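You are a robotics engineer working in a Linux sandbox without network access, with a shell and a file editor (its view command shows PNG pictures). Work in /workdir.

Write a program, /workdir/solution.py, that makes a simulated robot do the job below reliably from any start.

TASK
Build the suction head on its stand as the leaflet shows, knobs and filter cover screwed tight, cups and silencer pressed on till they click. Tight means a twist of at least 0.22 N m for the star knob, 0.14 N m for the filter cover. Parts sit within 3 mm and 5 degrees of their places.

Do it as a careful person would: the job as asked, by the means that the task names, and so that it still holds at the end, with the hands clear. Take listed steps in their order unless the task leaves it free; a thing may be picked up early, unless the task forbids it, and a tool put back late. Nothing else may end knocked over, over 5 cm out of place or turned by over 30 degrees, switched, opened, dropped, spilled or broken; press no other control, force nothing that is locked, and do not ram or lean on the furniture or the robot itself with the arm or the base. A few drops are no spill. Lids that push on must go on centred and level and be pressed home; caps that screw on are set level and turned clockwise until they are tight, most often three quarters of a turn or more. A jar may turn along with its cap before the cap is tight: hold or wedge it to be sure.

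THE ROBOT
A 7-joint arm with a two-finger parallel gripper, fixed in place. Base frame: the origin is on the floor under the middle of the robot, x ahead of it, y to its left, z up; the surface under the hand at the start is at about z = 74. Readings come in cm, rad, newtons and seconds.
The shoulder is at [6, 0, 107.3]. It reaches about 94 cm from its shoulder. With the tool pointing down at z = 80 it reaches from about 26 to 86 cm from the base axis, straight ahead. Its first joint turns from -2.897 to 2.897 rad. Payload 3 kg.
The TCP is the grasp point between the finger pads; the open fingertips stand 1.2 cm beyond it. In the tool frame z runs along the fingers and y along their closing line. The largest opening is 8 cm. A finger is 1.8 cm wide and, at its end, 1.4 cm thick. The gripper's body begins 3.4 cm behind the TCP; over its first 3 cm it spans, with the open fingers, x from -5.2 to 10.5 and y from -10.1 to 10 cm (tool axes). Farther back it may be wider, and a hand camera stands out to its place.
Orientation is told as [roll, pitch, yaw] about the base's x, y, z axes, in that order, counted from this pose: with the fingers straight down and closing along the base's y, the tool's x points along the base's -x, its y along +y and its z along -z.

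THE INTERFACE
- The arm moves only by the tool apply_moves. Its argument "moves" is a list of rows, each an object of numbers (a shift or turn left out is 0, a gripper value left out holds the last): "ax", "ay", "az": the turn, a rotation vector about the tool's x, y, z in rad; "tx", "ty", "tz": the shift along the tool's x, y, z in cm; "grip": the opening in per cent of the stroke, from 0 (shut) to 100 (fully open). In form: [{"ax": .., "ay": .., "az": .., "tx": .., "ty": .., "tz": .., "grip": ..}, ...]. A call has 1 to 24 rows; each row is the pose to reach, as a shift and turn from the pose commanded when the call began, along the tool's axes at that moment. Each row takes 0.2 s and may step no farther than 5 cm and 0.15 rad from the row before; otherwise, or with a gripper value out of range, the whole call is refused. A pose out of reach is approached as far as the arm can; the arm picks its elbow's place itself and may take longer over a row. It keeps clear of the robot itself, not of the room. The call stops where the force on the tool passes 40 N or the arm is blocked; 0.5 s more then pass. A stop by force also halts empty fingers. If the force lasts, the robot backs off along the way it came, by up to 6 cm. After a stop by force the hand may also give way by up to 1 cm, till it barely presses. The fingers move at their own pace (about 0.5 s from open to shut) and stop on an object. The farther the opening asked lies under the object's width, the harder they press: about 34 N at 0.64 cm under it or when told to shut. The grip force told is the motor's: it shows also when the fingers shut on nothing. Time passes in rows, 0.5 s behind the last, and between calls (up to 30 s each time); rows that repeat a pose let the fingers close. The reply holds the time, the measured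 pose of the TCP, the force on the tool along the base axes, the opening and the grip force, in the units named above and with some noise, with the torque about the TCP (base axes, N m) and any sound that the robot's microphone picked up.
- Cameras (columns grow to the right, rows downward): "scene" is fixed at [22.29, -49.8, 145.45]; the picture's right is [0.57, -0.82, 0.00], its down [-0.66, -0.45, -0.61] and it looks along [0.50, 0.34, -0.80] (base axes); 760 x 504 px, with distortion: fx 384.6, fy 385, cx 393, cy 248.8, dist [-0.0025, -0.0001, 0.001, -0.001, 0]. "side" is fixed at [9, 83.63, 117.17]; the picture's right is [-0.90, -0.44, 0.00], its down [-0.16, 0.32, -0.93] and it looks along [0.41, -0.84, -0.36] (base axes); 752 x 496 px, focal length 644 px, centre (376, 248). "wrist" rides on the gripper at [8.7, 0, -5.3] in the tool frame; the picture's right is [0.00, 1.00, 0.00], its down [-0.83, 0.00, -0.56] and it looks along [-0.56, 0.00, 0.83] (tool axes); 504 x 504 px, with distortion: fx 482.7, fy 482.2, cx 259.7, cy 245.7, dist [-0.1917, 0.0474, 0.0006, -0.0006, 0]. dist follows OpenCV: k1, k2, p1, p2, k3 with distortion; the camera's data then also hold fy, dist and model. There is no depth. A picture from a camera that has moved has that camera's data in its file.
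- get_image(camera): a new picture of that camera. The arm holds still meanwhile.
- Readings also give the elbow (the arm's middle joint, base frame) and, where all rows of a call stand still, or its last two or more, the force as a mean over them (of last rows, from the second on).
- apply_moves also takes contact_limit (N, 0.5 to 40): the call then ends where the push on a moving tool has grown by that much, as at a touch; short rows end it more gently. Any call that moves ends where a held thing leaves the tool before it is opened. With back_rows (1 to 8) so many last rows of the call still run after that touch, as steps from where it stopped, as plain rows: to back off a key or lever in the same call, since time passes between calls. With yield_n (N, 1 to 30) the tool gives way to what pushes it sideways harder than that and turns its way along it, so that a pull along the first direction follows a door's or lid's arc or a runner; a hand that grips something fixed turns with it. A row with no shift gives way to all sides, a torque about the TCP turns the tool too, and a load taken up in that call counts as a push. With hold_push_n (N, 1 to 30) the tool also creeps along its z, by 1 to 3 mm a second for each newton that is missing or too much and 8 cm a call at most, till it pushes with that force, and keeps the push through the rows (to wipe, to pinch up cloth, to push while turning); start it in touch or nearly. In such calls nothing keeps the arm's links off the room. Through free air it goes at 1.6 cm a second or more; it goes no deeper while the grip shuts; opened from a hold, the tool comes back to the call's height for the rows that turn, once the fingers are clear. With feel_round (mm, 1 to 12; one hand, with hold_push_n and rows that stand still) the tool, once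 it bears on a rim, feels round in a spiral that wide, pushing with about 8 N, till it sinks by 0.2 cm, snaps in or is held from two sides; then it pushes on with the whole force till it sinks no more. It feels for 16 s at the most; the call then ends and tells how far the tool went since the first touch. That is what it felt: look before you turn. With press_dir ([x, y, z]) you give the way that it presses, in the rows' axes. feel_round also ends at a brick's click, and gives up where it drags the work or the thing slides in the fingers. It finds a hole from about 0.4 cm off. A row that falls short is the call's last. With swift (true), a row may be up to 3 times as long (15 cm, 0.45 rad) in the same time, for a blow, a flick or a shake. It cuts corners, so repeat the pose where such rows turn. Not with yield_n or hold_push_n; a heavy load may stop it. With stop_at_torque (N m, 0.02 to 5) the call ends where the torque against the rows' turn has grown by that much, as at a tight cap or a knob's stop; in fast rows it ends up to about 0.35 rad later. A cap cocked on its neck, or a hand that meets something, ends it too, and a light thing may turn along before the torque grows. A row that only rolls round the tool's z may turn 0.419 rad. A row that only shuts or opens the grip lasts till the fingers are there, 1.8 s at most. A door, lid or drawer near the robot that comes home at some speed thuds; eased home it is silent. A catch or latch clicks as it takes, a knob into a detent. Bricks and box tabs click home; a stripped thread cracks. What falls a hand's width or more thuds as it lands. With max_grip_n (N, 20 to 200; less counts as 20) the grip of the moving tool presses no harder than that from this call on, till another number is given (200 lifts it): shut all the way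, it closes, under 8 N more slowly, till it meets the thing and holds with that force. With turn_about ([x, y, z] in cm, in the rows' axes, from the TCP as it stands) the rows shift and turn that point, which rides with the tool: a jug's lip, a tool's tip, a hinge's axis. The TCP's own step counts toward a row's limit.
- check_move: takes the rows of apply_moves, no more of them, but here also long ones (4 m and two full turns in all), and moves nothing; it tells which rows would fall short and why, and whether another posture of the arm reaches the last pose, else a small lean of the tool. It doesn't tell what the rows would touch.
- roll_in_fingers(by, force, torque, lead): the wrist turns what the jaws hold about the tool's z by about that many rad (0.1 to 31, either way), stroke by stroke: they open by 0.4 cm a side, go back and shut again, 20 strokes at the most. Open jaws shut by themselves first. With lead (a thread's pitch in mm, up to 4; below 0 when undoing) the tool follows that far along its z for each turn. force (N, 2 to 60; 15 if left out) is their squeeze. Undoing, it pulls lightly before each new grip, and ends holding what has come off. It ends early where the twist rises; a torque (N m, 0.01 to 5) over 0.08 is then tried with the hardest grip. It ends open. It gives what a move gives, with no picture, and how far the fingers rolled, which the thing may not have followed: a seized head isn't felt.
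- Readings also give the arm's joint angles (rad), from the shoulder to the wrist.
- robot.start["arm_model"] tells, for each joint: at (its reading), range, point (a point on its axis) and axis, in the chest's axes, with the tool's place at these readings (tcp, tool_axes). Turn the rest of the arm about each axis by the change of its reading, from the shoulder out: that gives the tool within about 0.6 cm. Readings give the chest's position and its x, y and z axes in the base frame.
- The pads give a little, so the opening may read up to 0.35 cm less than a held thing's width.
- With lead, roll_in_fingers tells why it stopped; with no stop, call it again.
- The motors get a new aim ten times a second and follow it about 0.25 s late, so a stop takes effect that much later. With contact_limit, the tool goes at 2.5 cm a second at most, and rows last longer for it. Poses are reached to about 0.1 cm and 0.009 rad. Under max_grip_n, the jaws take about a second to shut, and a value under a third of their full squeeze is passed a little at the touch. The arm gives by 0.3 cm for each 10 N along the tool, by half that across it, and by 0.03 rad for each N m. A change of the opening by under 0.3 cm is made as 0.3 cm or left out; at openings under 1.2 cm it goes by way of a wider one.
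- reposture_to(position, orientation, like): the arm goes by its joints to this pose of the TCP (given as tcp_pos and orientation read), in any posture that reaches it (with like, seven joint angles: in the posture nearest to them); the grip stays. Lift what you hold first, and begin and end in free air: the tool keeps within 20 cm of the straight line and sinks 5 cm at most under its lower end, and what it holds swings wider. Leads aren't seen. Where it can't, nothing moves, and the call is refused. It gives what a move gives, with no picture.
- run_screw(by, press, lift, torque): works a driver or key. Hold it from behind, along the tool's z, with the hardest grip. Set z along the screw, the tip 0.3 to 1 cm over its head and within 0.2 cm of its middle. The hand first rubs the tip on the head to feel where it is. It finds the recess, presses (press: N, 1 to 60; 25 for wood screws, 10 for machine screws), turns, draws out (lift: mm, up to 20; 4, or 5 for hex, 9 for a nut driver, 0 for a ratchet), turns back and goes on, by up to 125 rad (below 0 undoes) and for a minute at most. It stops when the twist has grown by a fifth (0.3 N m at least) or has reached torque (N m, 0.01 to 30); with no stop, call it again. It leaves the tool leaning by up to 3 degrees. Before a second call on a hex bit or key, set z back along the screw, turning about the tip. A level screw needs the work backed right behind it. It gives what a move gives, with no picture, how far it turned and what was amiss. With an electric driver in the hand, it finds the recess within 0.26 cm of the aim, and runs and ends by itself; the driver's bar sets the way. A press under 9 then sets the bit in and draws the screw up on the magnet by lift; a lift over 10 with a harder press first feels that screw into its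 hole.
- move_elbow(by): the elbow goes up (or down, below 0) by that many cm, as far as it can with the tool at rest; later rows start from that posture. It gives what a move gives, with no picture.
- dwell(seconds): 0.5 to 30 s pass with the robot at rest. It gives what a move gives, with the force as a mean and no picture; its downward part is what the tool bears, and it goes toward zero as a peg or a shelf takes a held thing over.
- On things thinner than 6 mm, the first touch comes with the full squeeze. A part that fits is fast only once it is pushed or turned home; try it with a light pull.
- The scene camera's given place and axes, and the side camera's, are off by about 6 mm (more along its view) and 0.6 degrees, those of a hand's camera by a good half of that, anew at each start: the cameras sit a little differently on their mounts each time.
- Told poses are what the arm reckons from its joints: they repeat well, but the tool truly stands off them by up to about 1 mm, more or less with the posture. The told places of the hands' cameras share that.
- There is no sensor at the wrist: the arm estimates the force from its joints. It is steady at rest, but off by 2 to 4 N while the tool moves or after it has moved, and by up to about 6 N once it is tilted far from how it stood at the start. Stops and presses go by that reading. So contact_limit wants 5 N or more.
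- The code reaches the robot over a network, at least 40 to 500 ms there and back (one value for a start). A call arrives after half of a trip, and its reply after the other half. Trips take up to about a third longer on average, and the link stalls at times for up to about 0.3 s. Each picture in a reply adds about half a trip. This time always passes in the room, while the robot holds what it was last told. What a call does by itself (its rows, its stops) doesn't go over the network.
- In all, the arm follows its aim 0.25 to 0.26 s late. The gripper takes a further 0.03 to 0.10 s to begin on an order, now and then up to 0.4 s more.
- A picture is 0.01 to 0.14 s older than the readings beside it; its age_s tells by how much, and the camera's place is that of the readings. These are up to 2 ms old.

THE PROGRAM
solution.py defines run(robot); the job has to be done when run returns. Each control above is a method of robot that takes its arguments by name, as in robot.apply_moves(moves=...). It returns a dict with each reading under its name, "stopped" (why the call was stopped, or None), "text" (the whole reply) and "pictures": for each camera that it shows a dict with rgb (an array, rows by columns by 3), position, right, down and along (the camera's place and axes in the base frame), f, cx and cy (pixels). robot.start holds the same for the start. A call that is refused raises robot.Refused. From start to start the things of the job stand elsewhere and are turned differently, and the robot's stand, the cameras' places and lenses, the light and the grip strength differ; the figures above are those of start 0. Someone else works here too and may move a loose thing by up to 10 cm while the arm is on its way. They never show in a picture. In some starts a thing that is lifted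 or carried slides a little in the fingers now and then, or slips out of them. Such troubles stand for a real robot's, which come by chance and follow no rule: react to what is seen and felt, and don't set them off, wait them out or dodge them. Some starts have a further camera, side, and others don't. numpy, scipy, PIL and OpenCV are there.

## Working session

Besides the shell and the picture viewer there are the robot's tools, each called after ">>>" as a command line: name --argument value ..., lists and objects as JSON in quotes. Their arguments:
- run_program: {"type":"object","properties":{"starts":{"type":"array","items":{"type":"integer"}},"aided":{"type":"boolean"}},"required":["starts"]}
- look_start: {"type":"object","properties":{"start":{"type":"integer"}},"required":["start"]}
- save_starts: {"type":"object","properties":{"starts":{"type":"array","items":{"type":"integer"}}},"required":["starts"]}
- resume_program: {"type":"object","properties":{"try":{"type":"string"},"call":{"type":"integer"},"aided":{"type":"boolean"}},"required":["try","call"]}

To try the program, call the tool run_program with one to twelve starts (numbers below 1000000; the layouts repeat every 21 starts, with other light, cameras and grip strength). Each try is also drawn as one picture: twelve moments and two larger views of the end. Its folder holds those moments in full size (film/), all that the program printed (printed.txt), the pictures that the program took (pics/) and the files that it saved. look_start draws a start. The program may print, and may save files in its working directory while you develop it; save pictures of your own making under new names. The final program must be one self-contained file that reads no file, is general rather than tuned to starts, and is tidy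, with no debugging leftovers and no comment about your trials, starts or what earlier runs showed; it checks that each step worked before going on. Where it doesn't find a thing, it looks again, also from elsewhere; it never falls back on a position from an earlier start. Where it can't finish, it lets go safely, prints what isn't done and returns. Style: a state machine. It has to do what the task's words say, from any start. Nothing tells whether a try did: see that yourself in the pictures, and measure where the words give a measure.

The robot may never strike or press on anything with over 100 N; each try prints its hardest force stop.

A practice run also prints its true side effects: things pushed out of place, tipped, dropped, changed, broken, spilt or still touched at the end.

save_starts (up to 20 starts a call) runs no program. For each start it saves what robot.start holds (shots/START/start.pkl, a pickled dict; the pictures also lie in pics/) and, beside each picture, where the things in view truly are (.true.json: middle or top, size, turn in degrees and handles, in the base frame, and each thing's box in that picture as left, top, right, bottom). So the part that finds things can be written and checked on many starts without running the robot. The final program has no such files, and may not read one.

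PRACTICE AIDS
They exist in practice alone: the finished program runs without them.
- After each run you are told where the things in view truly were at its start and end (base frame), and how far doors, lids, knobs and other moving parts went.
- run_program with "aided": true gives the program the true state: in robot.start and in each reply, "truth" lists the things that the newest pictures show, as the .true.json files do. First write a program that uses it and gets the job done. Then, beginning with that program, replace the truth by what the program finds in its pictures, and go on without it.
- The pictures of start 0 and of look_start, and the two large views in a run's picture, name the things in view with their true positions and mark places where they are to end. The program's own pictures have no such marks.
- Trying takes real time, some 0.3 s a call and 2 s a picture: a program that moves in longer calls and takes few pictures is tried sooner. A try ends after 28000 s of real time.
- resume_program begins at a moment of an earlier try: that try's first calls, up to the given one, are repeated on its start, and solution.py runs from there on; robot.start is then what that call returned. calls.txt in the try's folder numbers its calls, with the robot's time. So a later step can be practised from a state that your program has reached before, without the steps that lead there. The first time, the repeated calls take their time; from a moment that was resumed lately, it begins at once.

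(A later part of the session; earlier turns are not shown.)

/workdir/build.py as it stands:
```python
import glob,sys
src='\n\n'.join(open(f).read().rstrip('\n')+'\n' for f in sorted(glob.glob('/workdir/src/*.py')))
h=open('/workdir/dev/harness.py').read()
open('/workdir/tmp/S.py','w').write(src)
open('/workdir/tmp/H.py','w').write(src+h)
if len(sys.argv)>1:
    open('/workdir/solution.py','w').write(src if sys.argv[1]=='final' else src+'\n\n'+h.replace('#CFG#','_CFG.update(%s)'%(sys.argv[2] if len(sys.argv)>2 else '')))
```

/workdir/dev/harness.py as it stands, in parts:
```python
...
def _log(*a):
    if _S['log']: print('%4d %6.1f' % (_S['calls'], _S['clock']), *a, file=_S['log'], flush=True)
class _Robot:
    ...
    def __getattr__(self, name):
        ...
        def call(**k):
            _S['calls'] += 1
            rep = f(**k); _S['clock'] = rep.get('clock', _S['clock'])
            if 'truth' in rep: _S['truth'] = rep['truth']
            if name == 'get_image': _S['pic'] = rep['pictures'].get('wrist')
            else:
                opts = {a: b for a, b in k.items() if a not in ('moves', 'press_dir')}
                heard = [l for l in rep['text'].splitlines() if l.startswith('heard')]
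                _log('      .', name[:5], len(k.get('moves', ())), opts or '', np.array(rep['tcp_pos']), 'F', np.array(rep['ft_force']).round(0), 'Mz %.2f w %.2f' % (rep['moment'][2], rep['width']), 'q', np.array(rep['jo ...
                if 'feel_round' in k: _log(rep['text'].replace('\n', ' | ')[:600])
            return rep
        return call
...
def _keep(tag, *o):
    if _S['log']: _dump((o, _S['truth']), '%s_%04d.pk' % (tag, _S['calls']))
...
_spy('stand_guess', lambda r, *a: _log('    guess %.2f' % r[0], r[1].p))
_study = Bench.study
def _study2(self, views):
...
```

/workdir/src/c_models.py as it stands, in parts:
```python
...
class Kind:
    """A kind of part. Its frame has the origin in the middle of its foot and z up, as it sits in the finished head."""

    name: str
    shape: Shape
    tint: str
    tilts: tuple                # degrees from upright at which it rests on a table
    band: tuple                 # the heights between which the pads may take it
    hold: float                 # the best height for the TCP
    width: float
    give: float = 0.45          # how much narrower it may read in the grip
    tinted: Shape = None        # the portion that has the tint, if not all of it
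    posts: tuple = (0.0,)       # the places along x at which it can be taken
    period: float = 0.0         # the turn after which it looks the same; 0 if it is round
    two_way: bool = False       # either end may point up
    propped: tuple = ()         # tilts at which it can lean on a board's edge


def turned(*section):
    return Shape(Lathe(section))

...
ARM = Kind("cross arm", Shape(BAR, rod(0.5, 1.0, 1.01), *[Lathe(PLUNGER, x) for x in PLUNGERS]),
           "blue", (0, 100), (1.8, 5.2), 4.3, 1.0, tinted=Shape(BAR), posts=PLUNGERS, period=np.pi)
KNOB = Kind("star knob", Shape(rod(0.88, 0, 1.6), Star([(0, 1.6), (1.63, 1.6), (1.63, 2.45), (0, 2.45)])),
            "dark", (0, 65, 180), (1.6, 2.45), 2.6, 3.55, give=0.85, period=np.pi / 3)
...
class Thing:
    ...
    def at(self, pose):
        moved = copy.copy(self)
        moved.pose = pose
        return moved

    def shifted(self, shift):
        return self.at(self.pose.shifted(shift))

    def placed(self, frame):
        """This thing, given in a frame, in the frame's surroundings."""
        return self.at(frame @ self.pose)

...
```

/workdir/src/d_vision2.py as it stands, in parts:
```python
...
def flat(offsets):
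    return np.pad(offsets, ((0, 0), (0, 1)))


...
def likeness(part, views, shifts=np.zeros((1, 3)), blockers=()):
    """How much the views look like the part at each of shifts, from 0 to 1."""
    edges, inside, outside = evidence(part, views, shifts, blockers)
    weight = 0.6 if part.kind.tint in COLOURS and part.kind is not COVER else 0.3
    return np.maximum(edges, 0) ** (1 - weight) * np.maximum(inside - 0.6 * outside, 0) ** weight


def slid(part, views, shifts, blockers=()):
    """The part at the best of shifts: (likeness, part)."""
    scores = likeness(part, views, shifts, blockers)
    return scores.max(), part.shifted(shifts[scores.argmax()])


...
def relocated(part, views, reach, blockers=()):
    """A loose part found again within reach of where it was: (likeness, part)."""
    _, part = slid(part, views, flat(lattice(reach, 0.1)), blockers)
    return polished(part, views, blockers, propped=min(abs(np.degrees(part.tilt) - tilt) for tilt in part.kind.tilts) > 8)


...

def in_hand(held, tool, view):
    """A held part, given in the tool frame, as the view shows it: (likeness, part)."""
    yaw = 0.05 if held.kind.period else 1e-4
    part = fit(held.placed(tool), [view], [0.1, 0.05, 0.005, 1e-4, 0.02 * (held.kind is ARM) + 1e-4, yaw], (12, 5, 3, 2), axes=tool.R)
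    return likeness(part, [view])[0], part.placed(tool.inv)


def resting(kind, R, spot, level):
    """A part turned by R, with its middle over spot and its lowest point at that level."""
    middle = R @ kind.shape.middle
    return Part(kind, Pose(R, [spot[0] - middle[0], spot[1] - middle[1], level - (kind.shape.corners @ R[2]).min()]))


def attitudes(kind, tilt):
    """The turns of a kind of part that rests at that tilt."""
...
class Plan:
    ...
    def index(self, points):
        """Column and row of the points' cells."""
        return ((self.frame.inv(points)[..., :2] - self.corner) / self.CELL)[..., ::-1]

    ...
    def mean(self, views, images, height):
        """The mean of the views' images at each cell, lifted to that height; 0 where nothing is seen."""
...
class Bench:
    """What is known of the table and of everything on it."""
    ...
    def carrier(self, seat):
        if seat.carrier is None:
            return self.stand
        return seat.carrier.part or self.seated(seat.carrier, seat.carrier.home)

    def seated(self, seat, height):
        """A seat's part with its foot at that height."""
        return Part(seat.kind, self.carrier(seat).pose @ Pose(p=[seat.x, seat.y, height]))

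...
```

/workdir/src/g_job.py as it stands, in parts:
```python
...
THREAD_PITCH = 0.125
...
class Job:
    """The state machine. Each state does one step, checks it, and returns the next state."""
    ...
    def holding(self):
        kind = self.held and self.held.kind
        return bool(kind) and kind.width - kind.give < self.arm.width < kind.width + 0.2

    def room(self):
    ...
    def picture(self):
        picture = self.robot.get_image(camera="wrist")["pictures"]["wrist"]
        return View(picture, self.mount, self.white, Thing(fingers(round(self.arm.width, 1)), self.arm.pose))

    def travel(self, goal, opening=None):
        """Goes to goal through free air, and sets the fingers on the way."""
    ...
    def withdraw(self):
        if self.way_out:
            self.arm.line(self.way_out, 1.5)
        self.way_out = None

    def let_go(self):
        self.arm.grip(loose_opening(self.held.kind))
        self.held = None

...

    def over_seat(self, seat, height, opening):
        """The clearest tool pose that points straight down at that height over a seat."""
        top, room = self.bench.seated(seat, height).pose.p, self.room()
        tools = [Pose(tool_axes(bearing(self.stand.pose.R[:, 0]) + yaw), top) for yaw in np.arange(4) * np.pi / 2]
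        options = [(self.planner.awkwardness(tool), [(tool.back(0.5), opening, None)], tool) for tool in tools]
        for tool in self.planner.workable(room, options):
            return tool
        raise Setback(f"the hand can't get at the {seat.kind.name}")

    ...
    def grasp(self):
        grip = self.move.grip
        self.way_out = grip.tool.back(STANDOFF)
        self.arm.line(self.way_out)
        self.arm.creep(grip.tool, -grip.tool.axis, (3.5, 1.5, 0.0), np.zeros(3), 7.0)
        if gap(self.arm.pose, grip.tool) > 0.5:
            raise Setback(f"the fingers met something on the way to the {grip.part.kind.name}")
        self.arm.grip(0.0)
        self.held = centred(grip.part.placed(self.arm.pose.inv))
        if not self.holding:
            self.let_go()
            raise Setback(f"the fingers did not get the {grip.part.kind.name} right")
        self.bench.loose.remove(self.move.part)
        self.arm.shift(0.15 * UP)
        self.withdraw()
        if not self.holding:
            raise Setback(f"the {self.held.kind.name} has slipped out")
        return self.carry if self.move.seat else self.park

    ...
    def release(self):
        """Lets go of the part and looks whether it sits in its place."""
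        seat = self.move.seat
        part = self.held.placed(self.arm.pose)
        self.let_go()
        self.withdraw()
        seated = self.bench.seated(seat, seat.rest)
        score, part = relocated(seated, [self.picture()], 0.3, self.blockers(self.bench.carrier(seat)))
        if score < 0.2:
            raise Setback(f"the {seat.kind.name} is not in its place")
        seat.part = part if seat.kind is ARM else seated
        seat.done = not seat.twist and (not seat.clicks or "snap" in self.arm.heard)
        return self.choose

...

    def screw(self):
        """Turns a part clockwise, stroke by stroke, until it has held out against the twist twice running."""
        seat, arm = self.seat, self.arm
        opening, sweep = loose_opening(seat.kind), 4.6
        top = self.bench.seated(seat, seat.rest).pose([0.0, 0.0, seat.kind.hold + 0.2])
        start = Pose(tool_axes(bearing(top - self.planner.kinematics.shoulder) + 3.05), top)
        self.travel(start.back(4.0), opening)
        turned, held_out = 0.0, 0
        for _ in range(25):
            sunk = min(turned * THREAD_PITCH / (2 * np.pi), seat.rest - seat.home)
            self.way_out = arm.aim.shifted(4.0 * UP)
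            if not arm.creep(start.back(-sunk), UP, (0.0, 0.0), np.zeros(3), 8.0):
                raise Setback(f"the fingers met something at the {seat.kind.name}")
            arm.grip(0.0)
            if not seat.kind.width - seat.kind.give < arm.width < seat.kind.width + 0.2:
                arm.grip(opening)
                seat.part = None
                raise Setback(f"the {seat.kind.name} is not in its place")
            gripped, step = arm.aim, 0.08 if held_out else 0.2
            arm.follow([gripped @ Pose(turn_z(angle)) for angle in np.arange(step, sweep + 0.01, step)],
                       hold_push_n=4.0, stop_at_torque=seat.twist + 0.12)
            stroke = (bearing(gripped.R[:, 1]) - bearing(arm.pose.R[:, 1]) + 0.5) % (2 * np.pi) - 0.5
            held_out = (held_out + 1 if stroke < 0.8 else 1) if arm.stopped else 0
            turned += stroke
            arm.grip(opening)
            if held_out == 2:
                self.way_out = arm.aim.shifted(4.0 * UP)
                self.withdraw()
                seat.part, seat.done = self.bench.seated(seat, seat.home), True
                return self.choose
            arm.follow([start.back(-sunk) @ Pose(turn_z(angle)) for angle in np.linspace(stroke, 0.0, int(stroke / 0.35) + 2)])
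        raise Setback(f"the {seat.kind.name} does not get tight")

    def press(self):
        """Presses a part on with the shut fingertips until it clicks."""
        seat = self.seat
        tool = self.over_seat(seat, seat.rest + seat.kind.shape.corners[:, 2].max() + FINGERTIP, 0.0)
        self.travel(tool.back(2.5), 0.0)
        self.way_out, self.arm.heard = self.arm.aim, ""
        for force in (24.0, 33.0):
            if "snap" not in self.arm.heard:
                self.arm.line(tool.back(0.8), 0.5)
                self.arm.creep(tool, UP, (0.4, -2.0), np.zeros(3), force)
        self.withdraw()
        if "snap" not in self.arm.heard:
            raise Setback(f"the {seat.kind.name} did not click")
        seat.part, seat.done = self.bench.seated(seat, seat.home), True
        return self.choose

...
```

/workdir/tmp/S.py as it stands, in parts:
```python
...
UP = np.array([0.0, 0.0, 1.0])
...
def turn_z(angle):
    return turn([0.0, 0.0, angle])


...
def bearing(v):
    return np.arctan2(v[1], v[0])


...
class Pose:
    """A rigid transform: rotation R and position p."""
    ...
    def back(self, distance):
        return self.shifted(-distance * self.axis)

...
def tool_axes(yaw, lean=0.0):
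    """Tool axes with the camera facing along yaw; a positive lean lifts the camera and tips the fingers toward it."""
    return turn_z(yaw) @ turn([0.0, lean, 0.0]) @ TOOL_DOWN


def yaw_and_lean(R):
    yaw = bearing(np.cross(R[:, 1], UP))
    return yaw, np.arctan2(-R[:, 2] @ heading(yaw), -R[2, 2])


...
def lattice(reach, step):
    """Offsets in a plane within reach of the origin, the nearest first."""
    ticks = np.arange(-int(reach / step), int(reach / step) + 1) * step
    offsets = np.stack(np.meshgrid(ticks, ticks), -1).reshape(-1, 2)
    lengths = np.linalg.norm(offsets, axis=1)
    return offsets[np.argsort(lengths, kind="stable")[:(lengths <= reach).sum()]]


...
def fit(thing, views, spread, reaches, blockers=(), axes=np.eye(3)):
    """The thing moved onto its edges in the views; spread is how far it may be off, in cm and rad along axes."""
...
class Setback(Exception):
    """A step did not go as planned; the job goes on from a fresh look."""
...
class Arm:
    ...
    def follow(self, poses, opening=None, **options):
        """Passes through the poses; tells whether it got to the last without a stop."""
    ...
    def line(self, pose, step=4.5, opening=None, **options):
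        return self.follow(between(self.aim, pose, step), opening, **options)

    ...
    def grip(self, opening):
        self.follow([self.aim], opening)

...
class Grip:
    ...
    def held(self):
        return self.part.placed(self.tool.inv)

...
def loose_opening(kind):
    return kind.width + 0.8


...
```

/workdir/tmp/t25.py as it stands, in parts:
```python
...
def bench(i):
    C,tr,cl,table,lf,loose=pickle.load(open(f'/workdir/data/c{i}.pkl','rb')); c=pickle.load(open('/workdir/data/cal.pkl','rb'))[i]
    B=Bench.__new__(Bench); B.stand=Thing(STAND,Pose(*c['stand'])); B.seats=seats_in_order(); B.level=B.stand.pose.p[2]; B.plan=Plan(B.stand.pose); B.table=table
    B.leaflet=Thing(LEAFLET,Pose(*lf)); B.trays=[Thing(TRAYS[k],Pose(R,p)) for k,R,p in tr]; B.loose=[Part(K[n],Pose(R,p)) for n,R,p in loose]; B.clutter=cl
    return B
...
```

>>> resume_program --try "015_start0" --call 330

```text
start 0: the program ran to its end; ended at 700 s after 41 calls; force stops 0; side effects: none; picture: runs/016_start0/film.png
truly, at the start (base frame, cm): cross arm middle [53.2, -24.3, 77.1], turned -172.0 degrees; plunger spring middle [68.1, 3.4, 75.3], turned -61.0 degrees; brass collar middle [62.1, -4.6, 74.5], turned 174.0 degrees; plunger spring middle [63.3, -8.4, 75.3], turned -64.0 degrees; brass collar middle [50.3, 27.1, 75.5], turned -159.0 degrees; cross arm middle [38.5, -19.8, 77.1], turned -26.0 degrees; plunger spring middle [64.0, 0.7, 75.3], turned -39.0 degrees; brass collar middle [31.9, 10.5, 74.5], turned -159.0 degrees; plunger spring middle [33.3, 31.3, 75.3], turned -165.0 degrees; brass collar middle [69.8, -3.6, 74.5], turned 110.0 degrees; filter element middle [45.0, -45.4, 76.5], turned 89.0 degrees; vacuum ejector middle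 [58.9, -22.8, 76.1], turned -158.0 degrees; star knob middle [63.5, -51.2, 75.2], turned 18.0 degrees; bellows cup middle [56.8, 28.5, 76.3], turned -151.0 degrees; bellows cup middle [69.6, 26.1, 75.3], turned 77.0 degrees; star knob middle [42.7, -54.7, 75.2], turned 109.0 degrees
truly, at the end (base frame, cm): cross arm middle [50.9, 5.5, 84.1], turned -90.0 degrees; plunger spring middle [68.1, 3.4, 75.3], turned -61.0 degrees; brass collar middle [62.1, -4.6, 74.5], turned 174.0 degrees; plunger spring middle [63.3, -8.4, 75.3], turned -64.0 degrees; brass collar middle [50.3, 27.1, 75.5], turned -159.0 degrees; cross arm middle [50.9, -13.5, 84.1], turned 90.0 degrees; plunger spring middle [64.0, 0.7, 75.3], turned -39.0 degrees; brass collar middle [31.9, 10.5, 74.5], turned -159.0 degrees; plunger spring middle [33.3, 31.3, 75.3], turned -165.0 degrees; brass collar middle [69.8, -3.6, 74.5], turned 110.0 degrees; filter element middle [50.9, -1.5, 83.3], turned 134.0 degrees; vacuum ejector middle [51.0, -7.5, 83.1], turned -171.0 degrees; star knob middle [51.0, -13.5, 83.4], turned -15.0 degrees; bellows cup middle [56.8, 28.5, 76.3], turned -151.0 degrees; bellows cup middle [69.6, 26.1, 75.3], turned 77.0 degrees; star knob middle [42.7, -54.7, 75.2], turned 109.0 degrees
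at [ 0.12 -0.13 -0.16] 3.31 -1.831
-1.81:0.19 -1.80:0.26 -1.78:0.30 -1.76:0.33 -1.74:0.32 -1.71:0.16 -1.70:0.28 -1.68:0.36 -1.66:0.33 -1.64:0.41 -1.62:0.42 -1.60:0.53 -1.58:0.40 -1.56:0.27 -1.56:0.44 -1.53:0.43 -1.51:0.71 -1.49:0.59 -1.47:0.68 -1.45:0.54 -1.44:0.64 -1.41:0.50 -1.41:0.71 -1.38:0.50 -1.36:0.84 -1.34:0.74 -1.32:0.65 -1.29:0.61 -1.27:0.69 -1.27:0.76 -1.25:0.76 -1.23:0.69 -1.20:0.57 -1.19:0.55 -1.18:0.64 -1.15:0.34 -1.13:0.43 -1.10:0.33 -1.08:0.62 -1.07:0.67 3.38
[-0.15  0.11 -0.07]
```

```bash
cd /workdir; python3 - <<'E'
s=open('src/d_vision2.py').read()
old=s[s.index('def in_hand('):s.index('def resting(kind, R')]
s=s.replace(old,'''def in_hand(held, tool, view):
    """A held part, given in the tool frame, after any slide that the view shows: (likeness, part).

    Its rounded corners make it look a little higher than it is, so only a clear difference counts."""
    expected, long = held.placed(tool), held.kind is ARM
    _, part = slid(expected, [view], np.outer(np.arange(-0.5, 1.6, 0.05), -UP))
    part = fit(part, [view], [0.01, 0.04, 0.2, 1e-4, 0.03 if long else 1e-4, 0.05 if held.kind.period else 1e-4],
               (12 if long else 5, 5, 3, 2), axes=turn_z(yaw_and_lean(tool.R)[0]))
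    rise = (part.middle - expected.middle)[2]
    true = part if long else part.shifted(-UP * (rise if abs(rise - 0.1) < 0.15 else 0.1))
    return likeness(part, [view])[0], true.placed(tool.inv)


''')
open('src/d_vision2.py','w').write(s)
s=open('src/g_job.py').read()
old=s[s.index('    def screw(self):'):s.index('    def press(self):')]
s=s.replace(old,'''    def screw(self):
        """Turns a part clockwise, stroke by stroke, until it is tight."""
        seat, arm = self.seat, self.arm
        opening, turned = loose_opening(seat.kind), 0.0
        top = self.bench.seated(seat, seat.rest).pose([0.0, 0.0, seat.kind.hold + 0.2])
        start = Pose(tool_axes(bearing(top - self.planner.kinematics.shoulder) + 3.05), top)
        self.travel(start.back(4.5), opening)
        for _ in range(20):
            tool = start.back(-min(turned * THREAD_PITCH / (2 * np.pi), seat.rest - seat.home))
            self.way_out = tool.back(4.5)
            if not arm.line(tool, 0.5, contact_limit=8.0):
                raise Setback(f"the fingers met something at the {seat.kind.name}")
            arm.grip(0.0)
            if not seat.kind.fills(arm.width):
                arm.grip(opening)
                seat.part = None
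                raise Setback(f"the {seat.kind.name} is not in its place")
            free = arm.follow([tool @ Pose(turn_z(angle)) for angle in np.linspace(0.2, 4.4, 22)],
                              hold_push_n=4.0, stop_at_torque=seat.twist + 0.1)
            tight = not free and self.tighten(seat.twist)
            arm.grip(opening)
            stroke = (bearing(tool.R[:, 1]) - bearing(arm.pose.R[:, 1]) + 0.5) % (2 * np.pi) - 0.5
            turned += stroke
            if tight:
                self.way_out = arm.aim.shifted(4.5 * UP)
                return self.check_screw
            arm.follow([tool @ Pose(turn_z(angle)) for angle in np.linspace(stroke, 0.0, int(stroke / 0.35) + 2)])
        raise Setback(f"the {seat.kind.name} does not get tight")

    def tighten(self, twist):
        """Turns on in small steps; tells whether the twist has grown well past what is asked for."""
        twists = []
        while len(twists) < 16 and (len(twists) < 5 or np.mean(twists[-5:]) < twist + 0.22):
            self.arm.follow([self.arm.aim @ Pose(turn_z(0.035))] * 2)
            twists.append(self.arm.moment[2])
        return np.mean(twists[-5:]) > twist + 0.12

    def check_screw(self):
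        """Looks whether the part has gone down its thread, rather than jammed on it."""
        seat = self.seat
        self.withdraw()
        view = self.picture()
        down, up = (likeness(self.bench.seated(seat, height), [view])[0] for height in (seat.home, seat.rest))
        if down < up:
            raise Setback(f"the {seat.kind.name} has jammed")
        seat.part, seat.done = self.bench.seated(seat, seat.home), True
        return self.choose

''')
s=s.replace('''        kind = self.held and self.held.kind
        return bool(kind) and kind.width - kind.give < self.arm.width < kind.width + 0.2
''','''        return bool(self.held) and self.held.kind.fills(self.arm.width)
''')
s=s.replace("likeness(self.bench.seated(seat, height), [view])[0] for height in (seat.home, seat.rest))","max(likeness(self.bench.seated(seat, height).placed(Pose()), [view])) for height in (seat.home, seat.rest))") if 0 else s
s=s.replace('''        down, up = (likeness(self.bench.seated(seat, height), [view])[0] for height in (seat.home, seat.rest))
''','''        down, up = (self.seen_at(seat, height, view) for height in (seat.home, seat.rest))
''')
s=s.replace('''    def over_seat(self''','''    def seen_at(self, seat, height, view):
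        """How much the view looks like a seat's part at that height, however it is turned."""
        part, shifts = self.bench.seated(seat, height), flat(lattice(0.15, 0.05))
        blockers = self.blockers(seat.part, self.bench.carrier(seat))
        yaws = np.arange(0.0, seat.kind.period, 0.12) if seat.kind is KNOB else [0.0]
        return max(slid(part.at(part.pose @ Pose(turn_z(yaw))), [view], shifts, blockers)[0] for yaw in yaws)

    def over_seat(self''')
old=s[s.index("        part = self.held.placed(self.arm.pose)\n        self.let_go()\n        self.withdraw()"):s.index("        seat.done = not seat.twist")]
s=s.replace(old,'''        self.let_go()
        self.withdraw()
        view, part = self.picture(), self.bench.seated(seat, seat.rest)
        if self.seen_at(seat, seat.rest, view) < 0.25:
            raise Setback(f"the {seat.kind.name} is not in its place")
        seat.part = relocated(part, [view], 0.3)[1] if seat.kind is ARM else part
''')
open('src/g_job.py','w').write(s)
s=open('src/c_models.py').read()
s=s.replace('''    propped: tuple = ()         # tilts at which it can lean on a board's edge
''','''    propped: tuple = ()         # tilts at which it can lean on a board's edge

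    def fills(self, opening):
        return self.width - self.give < opening < self.width + 0.2
''')
open('src/c_models.py','w').write(s)
s=open('dev/harness.py').read()
s=s.replace("_study = Bench.study","""_seen = Job.seen_at
def _seen2(self, seat, h, view):
    r = _seen(self, seat, h, view); _log('    seen_at', seat.kind.name, h, '%.2f' % r); _keep('seen', self.bench.seated(seat, h), view); return r
Job.seen_at = _seen2
_study = Bench.study""")
s=s.replace("rep['stopped'] or ''","(rep['stopped'] or '').split(';')[0].replace('stopped in ', '')").replace("if 'feel_round' in k: _log(rep['text'].replace('\\n', ' | ')[:600])","if 'feel_round' in k: _log('      . feel', rep['text'].split('elbow')[-1].replace('\\n', ' | ')[-300:])")
s=s.replace("'Mz %.2f w %.2f' % (rep['moment'][2], rep['width'])","'Mz %.2f w %.2f g %.0f' % (rep['moment'][2], rep['width'], rep['finger_force'])")
open('dev/harness.py','w').write(s)
E
cat > tmp/L.sh <<'E'
#!/bin/bash
# L.sh run from to : compact log
awk -v a=$2 -v b=$3 '$1>=a && $1<=b' /workdir/runs/$1/log.txt | sed 's/      \. apply//; s/hold_push_n/hp/; s/stop_at_torque/st/; s/contact_limit/cl/; s/the force on the tool changed by as much as was asked/TOUCH/; s/the torque grew by the amount asked/TORQUE/' | { if [ -z "$4" ]; then sed 's/ q \[[^]]*\]//'; else cat; fi; } | sed 's/  */ /g' | cut -d' ' -f1,2,4- | cut -c1-220
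E
cat > tmp/R.sh <<'E'
#!/bin/bash
for d in /workdir/runs/$1_*; do echo "== $(basename $d) $(tail -1 $d/log.txt | sed 's/  */ /g') feel $(grep -c 'feel_round' $d/log.txt) $(grep CHOOSE $d/log.txt | tail -1 | sed 's/.*cpu/cpu/')"; grep -E '!!!' $d/log.txt | sed 's/  */ /g' | cut -c1-150; done
E
chmod +x tmp/*.sh; python3 build.py dev "most=4"; python3 -c "import solution"
```

```text
(no output)
```

>>> run_program --starts '[1,4,5,9,13,15]' --aided true

```text
start 1: the program ran to its end; ended at 1784 s after 849 calls; force stops 1, the hardest at 42 N; side effects: none; picture: runs/017_start1/film.png
truly, at the start (base frame, cm): cross arm middle [44.5, 28.4, 77.1], turned -152.0 degrees; plunger spring middle [44.7, 58.3, 75.3], turned -64.0 degrees; brass collar middle [19.3, 74.9, 74.5], turned -4.0 degrees; plunger spring middle [35.0, 27.1, 75.3], turned 61.0 degrees; brass collar middle [9.8, 70.6, 74.5], turned -100.0 degrees; cross arm middle [60.7, 34.7, 77.1], turned -57.0 degrees; plunger spring middle [57.9, 45.8, 75.3], turned 53.0 degrees; brass collar middle [43.0, 79.0, 74.5], turned -175.0 degrees; plunger spring middle [47.9, 64.9, 75.3], turned 120.0 degrees; brass collar middle [20.7, 53.1, 75.5], turned -121.0 degrees; filter element middle [49.2, 16.2, 75.5], turned -8.0 degrees; vacuum ejector middle [52.2, 12.3, 76.1], turned 117.0 degrees; star knob middle [75.5, 3.0, 75.2], turned 179.0 degrees; bellows cup middle [10.8, 56.5, 76.3], turned -132.0 degrees; bellows cup middle [26.7, 38.5, 75.3], turned -17.0 degrees; star knob middle [58.3, 22.0, 75.2], turned -107.0 degrees
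truly, at the end (base frame, cm): cross arm middle [52.7, 33.5, 84.1], turned -45.0 degrees; plunger spring middle [57.3, 38.1, 83.9], turned -70.0 degrees; brass collar middle [57.2, 38.1, 85.7], turned -36.0 degrees; plunger spring middle [34.8, 42.4, 83.9], turned 101.0 degrees; brass collar middle [34.6, 42.4, 85.7], turned -148.0 degrees; cross arm middle [39.2, 47.0, 84.1], turned -44.0 degrees; plunger spring middle [48.1, 28.9, 83.9], turned 39.0 degrees; brass collar middle [43.8, 51.7, 85.7], turned -84.0 degrees; plunger spring middle [43.8, 51.7, 83.9], turned 113.0 degrees; brass collar middle [48.1, 28.9, 85.7], turned -130.0 degrees; filter element middle [44.3, 42.0, 83.3], turned -21.0 degrees; vacuum ejector middle [48.5, 37.8, 83.1], turned 162.0 degrees; star knob middle [39.2, 47.0, 83.4], turned -153.0 degrees; bellows cup middle [43.8, 51.7, 87.6], turned -146.0 degrees; bellows cup middle [57.3, 38.1, 87.6], turned -17.0 degrees; star knob middle [52.7, 33.6, 83.4], turned 121.0 degrees
Setback in grasp: the cross arm has slipped out
Setback in grasp: the spring has slipped out
The suction head is built.

start 4: the program ran to its end; ended at 314 s after 156 calls; force stops 0; side effects: head filter is still touched; picture: runs/017_start4/film.png
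truly, at the start (base frame, cm): cross arm middle [59.4, 31.2, 77.1], turned -45.0 degrees; plunger spring middle [22.4, 76.4, 75.3], turned 150.0 degrees; brass collar middle [16.8, 74.3, 74.5], turned -24.0 degrees; plunger spring middle [11.6, 48.2, 75.3], turned -141.0 degrees; brass collar middle [59.3, 48.4, 74.5], turned 118.0 degrees; cross arm middle [58.3, 19.4, 77.1], turned 139.0 degrees; plunger spring middle [37.9, 52.3, 75.3], turned 174.0 degrees; brass collar middle [13.5, 60.7, 75.5], turned -16.0 degrees; plunger spring middle [33.3, 35.7, 75.3], turned 67.0 degrees; brass collar middle [17.5, 54.7, 75.5], turned -129.0 degrees; filter element middle [65.3, 44.0, 75.5], turned -100.0 degrees; vacuum ejector middle [69.1, 26.9, 75.1], turned -138.0 degrees; star knob middle [41.4, 17.8, 75.2], turned -64.0 degrees; bellows cup middle [26.2, 38.5, 75.3], turned 84.0 degrees; bellows cup middle [16.3, 43.9, 75.3], turned -58.0 degrees; star knob middle [39.1, 29.8, 75.2], turned -66.0 degrees
truly, at the end (base frame, cm): cross arm middle [59.4, 31.2, 77.1], turned -45.0 degrees; plunger spring middle [22.4, 76.4, 75.3], turned 150.0 degrees; brass collar middle [16.8, 74.3, 74.5], turned -24.0 degrees; plunger spring middle [11.6, 48.2, 75.3], turned -141.0 degrees; brass collar middle [59.3, 48.4, 74.5], turned 118.0 degrees; cross arm middle [58.3, 19.4, 77.1], turned 139.0 degrees; plunger spring middle [37.9, 52.3, 75.3], turned 174.0 degrees; brass collar middle [13.5, 60.7, 75.5], turned -16.0 degrees; plunger spring middle [33.3, 35.7, 75.3], turned 67.0 degrees; brass collar middle [17.5, 54.7, 75.5], turned -129.0 degrees; filter element middle [44.2, 42.0, 87.6], turned -85.0 degrees; vacuum ejector middle [48.4, 37.8, 83.1], turned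 171.0 degrees; star knob middle [41.4, 17.8, 75.2], turned -64.0 degrees; bellows cup middle [26.2, 38.5, 75.3], turned 84.0 degrees; bellows cup middle [16.3, 43.9, 75.3], turned -58.0 degrees; star knob middle [39.1, 29.8, 75.2], turned -66.0 degrees
Setback in align: the filter element sits badly in the fingers
Setback in park: the filter element sits badly in the fingers
Setback in park: the filter element sits badly in the fingers
Setback in park: the filter element sits badly in the fingers
Not done: filter element, filter cover, silencer, cross arm, cross arm, star knob, star knob, spring, spring, spring, spring, collar, collar, collar, collar, cup, cup, cup, cup

start 5: the program ran to its end; ended at 399 s after 178 calls; force stops 0; side effects: head filter is still touched; picture: runs/017_start5/film.png
truly, at the start (base frame, cm): cross arm middle [47.1, 23.3, 77.1], turned 48.0 degrees; plunger spring middle [15.8, 45.3, 75.3], turned 120.0 degrees; brass collar middle [25.8, 51.9, 74.5], turned -70.0 degrees; plunger spring middle [34.2, 33.0, 75.3], turned -25.0 degrees; brass collar middle [19.9, 48.1, 74.5], turned -16.0 degrees; cross arm middle [54.2, 51.3, 77.1], turned 46.0 degrees; plunger spring middle [34.9, 63.1, 75.3], turned -31.0 degrees; brass collar middle [31.8, 59.8, 74.5], turned -163.0 degrees; plunger spring middle [17.7, 77.4, 76.3], turned -41.0 degrees; brass collar middle [18.0, 70.9, 75.5], turned -100.0 degrees; filter element middle [62.7, 11.3, 74.9], turned -35.0 degrees; vacuum ejector middle [75.3, 24.1, 77.1], turned 38.0 degrees; star knob middle [63.1, 36.9, 75.2], turned 175.0 degrees; bellows cup middle [5.4, 56.1, 75.3], turned -64.0 degrees; bellows cup middle [13.5, 82.7, 75.3], turned 43.0 degrees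; star knob middle [57.7, 21.4, 76.2], turned 132.0 degrees
truly, at the end (base frame, cm): cross arm middle [47.1, 23.3, 77.1], turned 48.0 degrees; plunger spring middle [15.8, 45.3, 75.3], turned 120.0 degrees; brass collar middle [54.7, 36.6, 74.5], turned 178.0 degrees; plunger spring middle [34.2, 33.0, 75.3], turned -25.0 degrees; brass collar middle [19.9, 48.1, 74.5], turned -16.0 degrees; cross arm middle [54.2, 51.3, 77.1], turned 46.0 degrees; plunger spring middle [28.9, 39.6, 75.3], turned -7.0 degrees; brass collar middle [53.3, 28.4, 74.5], turned 170.0 degrees; plunger spring middle [17.7, 77.4, 76.3], turned -41.0 degrees; brass collar middle [18.0, 70.9, 75.5], turned -100.0 degrees; filter element middle [62.2, 9.1, 81.6], turned -89.0 degrees; vacuum ejector middle [41.4, 44.9, 83.1], turned 84.0 degrees; star knob middle [63.1, 36.9, 75.2], turned 175.0 degrees; bellows cup middle [5.4, 56.1, 75.3], turned -64.0 degrees; bellows cup middle [13.5, 82.7, 75.3], turned 43.0 degrees; star knob middle [57.7, 21.4, 76.2], turned 132.0 degrees
Setback in park: the filter element sits badly in the fingers
Setback in park: the filter element sits badly in the fingers
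Setback in park: the filter element sits badly in the fingers
Setback in park: the filter element sits badly in the fingers
Not done: filter element, filter cover, silencer, cross arm, cross arm, star knob, star knob, spring, spring, spring, spring, collar, collar, collar, collar, cup, cup, cup, cup

start 9: the program ran to its end; ended at 265 s after 126 calls; force stops 0; side effects: head filter is still touched; picture: runs/017_start9/film.png
truly, at the start (base frame, cm): cross arm middle [48.0, 62.5, 77.1], turned -178.0 degrees; plunger spring middle [-10.8, 60.7, 75.3], turned 171.0 degrees; brass collar middle [-6.3, 34.5, 74.5], turned -177.0 degrees; plunger spring middle [14.3, 43.6, 76.3], turned 91.0 degrees; brass collar middle [19.2, 46.2, 74.5], turned 61.0 degrees; cross arm middle [50.6, 38.9, 77.1], turned 13.0 degrees; plunger spring middle [42.7, 43.4, 75.3], turned 76.0 degrees; brass collar middle [18.6, 67.8, 74.5], turned -109.0 degrees; plunger spring middle [36.5, 38.7, 75.3], turned 130.0 degrees; brass collar middle [2.1, 68.7, 74.5], turned 23.0 degrees; filter element middle [62.1, 65.4, 75.5], turned -158.0 degrees; vacuum ejector middle [71.5, 42.6, 77.1], turned -1.0 degrees; star knob middle [37.5, 64.5, 75.2], turned 18.0 degrees; bellows cup middle [13.6, 31.1, 75.3], turned -86.0 degrees; bellows cup middle [3.8, 32.0, 75.3], turned 43.0 degrees; star knob middle [82.3, 44.1, 75.2], turned 78.0 degrees
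truly, at the end (base frame, cm): cross arm middle [48.0, 62.5, 77.1], turned -178.0 degrees; plunger spring middle [-10.8, 60.7, 75.3], turned 171.0 degrees; brass collar middle [-6.3, 34.5, 74.5], turned -177.0 degrees; plunger spring middle [14.3, 43.6, 76.3], turned 91.0 degrees; brass collar middle [-14.3, 52.1, 74.5], turned 7.0 degrees; cross arm middle [50.6, 38.9, 77.1], turned 13.0 degrees; plunger spring middle [-14.1, 43.6, 75.3], turned 120.0 degrees; brass collar middle [18.6, 67.8, 74.5], turned -109.0 degrees; plunger spring middle [36.5, 38.7, 75.3], turned 130.0 degrees; brass collar middle [2.1, 68.7, 74.5], turned 23.0 degrees; filter element middle [61.1, 62.0, 82.2], turned -158.0 degrees; vacuum ejector middle [37.5, 50.9, 83.1], turned 14.0 degrees; star knob middle [37.5, 64.5, 75.2], turned 18.0 degrees; bellows cup middle [13.6, 31.1, 75.3], turned -86.0 degrees; bellows cup middle [3.8, 32.0, 75.3], turned 43.0 degrees; star knob middle [82.3, 44.1, 75.2], turned 78.0 degrees
Setback in park: the filter element sits badly in the fingers
Setback in park: the filter element sits badly in the fingers
Setback in park: the filter element sits badly in the fingers
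Setback in park: the filter element sits badly in the fingers
Not done: filter element, filter cover, silencer, cross arm, cross arm, star knob, star knob, spring, spring, spring, spring, collar, collar, collar, collar, cup, cup, cup, cup

start 13: the program ran to its end; ended at 383 s after 147 calls; force stops 0; side effects: head filter is still touched; picture: runs/017_start13/film.png
truly, at the start (base frame, cm): cross arm middle [59.2, -40.0, 77.1], turned -131.0 degrees; plunger spring middle [36.4, 22.2, 75.3], turned -51.0 degrees; brass collar middle [26.8, 20.5, 74.5], turned 159.0 degrees; plunger spring middle [26.8, 38.0, 75.3], turned 121.0 degrees; brass collar middle [60.3, 26.2, 74.5], turned 149.0 degrees; cross arm middle [43.3, -4.4, 77.1], turned -111.0 degrees; plunger spring middle [50.1, 23.5, 75.3], turned -99.0 degrees; brass collar middle [34.4, 32.3, 75.5], turned 46.0 degrees; plunger spring middle [64.7, 49.4, 75.3], turned -51.0 degrees; brass collar middle [58.7, 6.2, 74.5], turned 65.0 degrees; filter element middle [47.3, -12.7, 75.5], turned -38.0 degrees; vacuum ejector middle [38.1, -31.2, 77.1], turned 102.0 degrees; star knob middle [28.3, -34.7, 75.2], turned 70.0 degrees; bellows cup middle [44.1, 57.8, 75.3], turned 38.0 degrees; bellows cup middle [32.3, 7.9, 75.3], turned 157.0 degrees; star knob middle [53.8, -15.9, 75.2], turned -104.0 degrees
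truly, at the end (base frame, cm): cross arm middle [59.2, -40.0, 77.1], turned -131.0 degrees; plunger spring middle [34.0, 57.8, 75.3], turned 2.0 degrees; brass collar middle [26.8, 20.5, 74.5], turned 159.0 degrees; plunger spring middle [26.8, 38.0, 75.3], turned 121.0 degrees; brass collar middle [60.3, 26.2, 74.5], turned 149.0 degrees; cross arm middle [43.3, -4.4, 77.1], turned -111.0 degrees; plunger spring middle [62.0, -15.8, 75.3], turned 82.0 degrees; brass collar middle [34.4, 32.3, 75.5], turned 46.0 degrees; plunger spring middle [64.7, 49.4, 75.3], turned -51.0 degrees; brass collar middle [58.7, 6.2, 74.5], turned 65.0 degrees; filter element middle [46.0, 13.5, 87.6], turned -51.0 degrees; vacuum ejector middle [46.0, 7.5, 83.1], turned 147.0 degrees; star knob middle [28.3, -34.7, 75.2], turned 70.0 degrees; bellows cup middle [44.1, 57.8, 75.3], turned 38.0 degrees; bellows cup middle [62.8, -24.1, 75.3], turned 141.0 degrees; bellows cup middle [58.0, 16.9, 75.3], turned 158.0 degrees
Setback in align: the filter element sits badly in the fingers
Setback in park: the filter element sits badly in the fingers
Setback in park: the filter element sits badly in the fingers
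Setback in park: the filter element sits badly in the fingers
Not done: filter element, filter cover, silencer, cross arm, cross arm, star knob, star knob, spring, spring, spring, spring, collar, collar, collar, collar, cup, cup, cup, cup

start 15: the program ran to its end; ended at 1593 s after 766 calls; force stops 1, the hardest at 40 N; side effects: none; picture: runs/017_start15/film.png
truly, at the start (base frame, cm): cross arm middle [44.5, 25.0, 77.1], turned -141.0 degrees; plunger spring middle [31.2, 34.3, 75.3], turned -145.0 degrees; brass collar middle [23.8, 49.9, 75.5], turned 128.0 degrees; plunger spring middle [13.5, 70.0, 75.3], turned 54.0 degrees; brass collar middle [7.7, 52.1, 74.5], turned -112.0 degrees; cross arm middle [87.1, 20.4, 77.1], turned -148.0 degrees; plunger spring middle [31.7, 63.5, 76.3], turned 46.0 degrees; brass collar middle [35.3, 25.9, 74.5], turned 162.0 degrees; plunger spring middle [15.7, 73.4, 75.3], turned 133.0 degrees; brass collar middle [27.9, 41.3, 74.5], turned -138.0 degrees; filter element middle [56.2, 28.6, 75.5], turned -22.0 degrees; vacuum ejector middle [57.2, 1.6, 76.1], turned 88.0 degrees; star knob middle [87.9, 8.5, 75.2], turned -122.0 degrees; bellows cup middle [39.6, 72.6, 75.3], turned 10.0 degrees; bellows cup middle [33.5, 48.7, 75.3], turned 170.0 degrees; star knob middle [55.7, 18.0, 75.2], turned -164.0 degrees
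truly, at the end (base frame, cm): cross arm middle [52.7, 33.6, 84.1], turned -45.0 degrees; plunger spring middle [48.2, 29.0, 83.9], turned -164.0 degrees; brass collar middle [34.8, 42.4, 85.7], turned 123.0 degrees; plunger spring middle [34.7, 42.3, 83.9], turned 40.0 degrees; brass collar middle [43.8, 51.6, 85.7], turned -143.0 degrees; cross arm middle [39.3, 47.0, 84.1], turned 135.0 degrees; plunger spring middle [57.3, 38.2, 83.9], turned -33.0 degrees; brass collar middle [57.3, 38.2, 85.7], turned 139.0 degrees; plunger spring middle [43.9, 51.6, 83.9], turned 103.0 degrees; brass collar middle [48.1, 29.0, 85.7], turned -122.0 degrees; filter element middle [44.3, 42.1, 83.3], turned 114.0 degrees; vacuum ejector middle [48.5, 37.8, 83.1], turned 133.0 degrees; star knob middle [39.2, 47.0, 83.4], turned -123.0 degrees; bellows cup middle [48.1, 28.9, 87.6], turned -5.0 degrees; bellows cup middle [43.9, 51.6, 87.6], turned 138.0 degrees; star knob middle [52.7, 33.6, 83.4], turned 162.0 degrees
The suction head is built.
```

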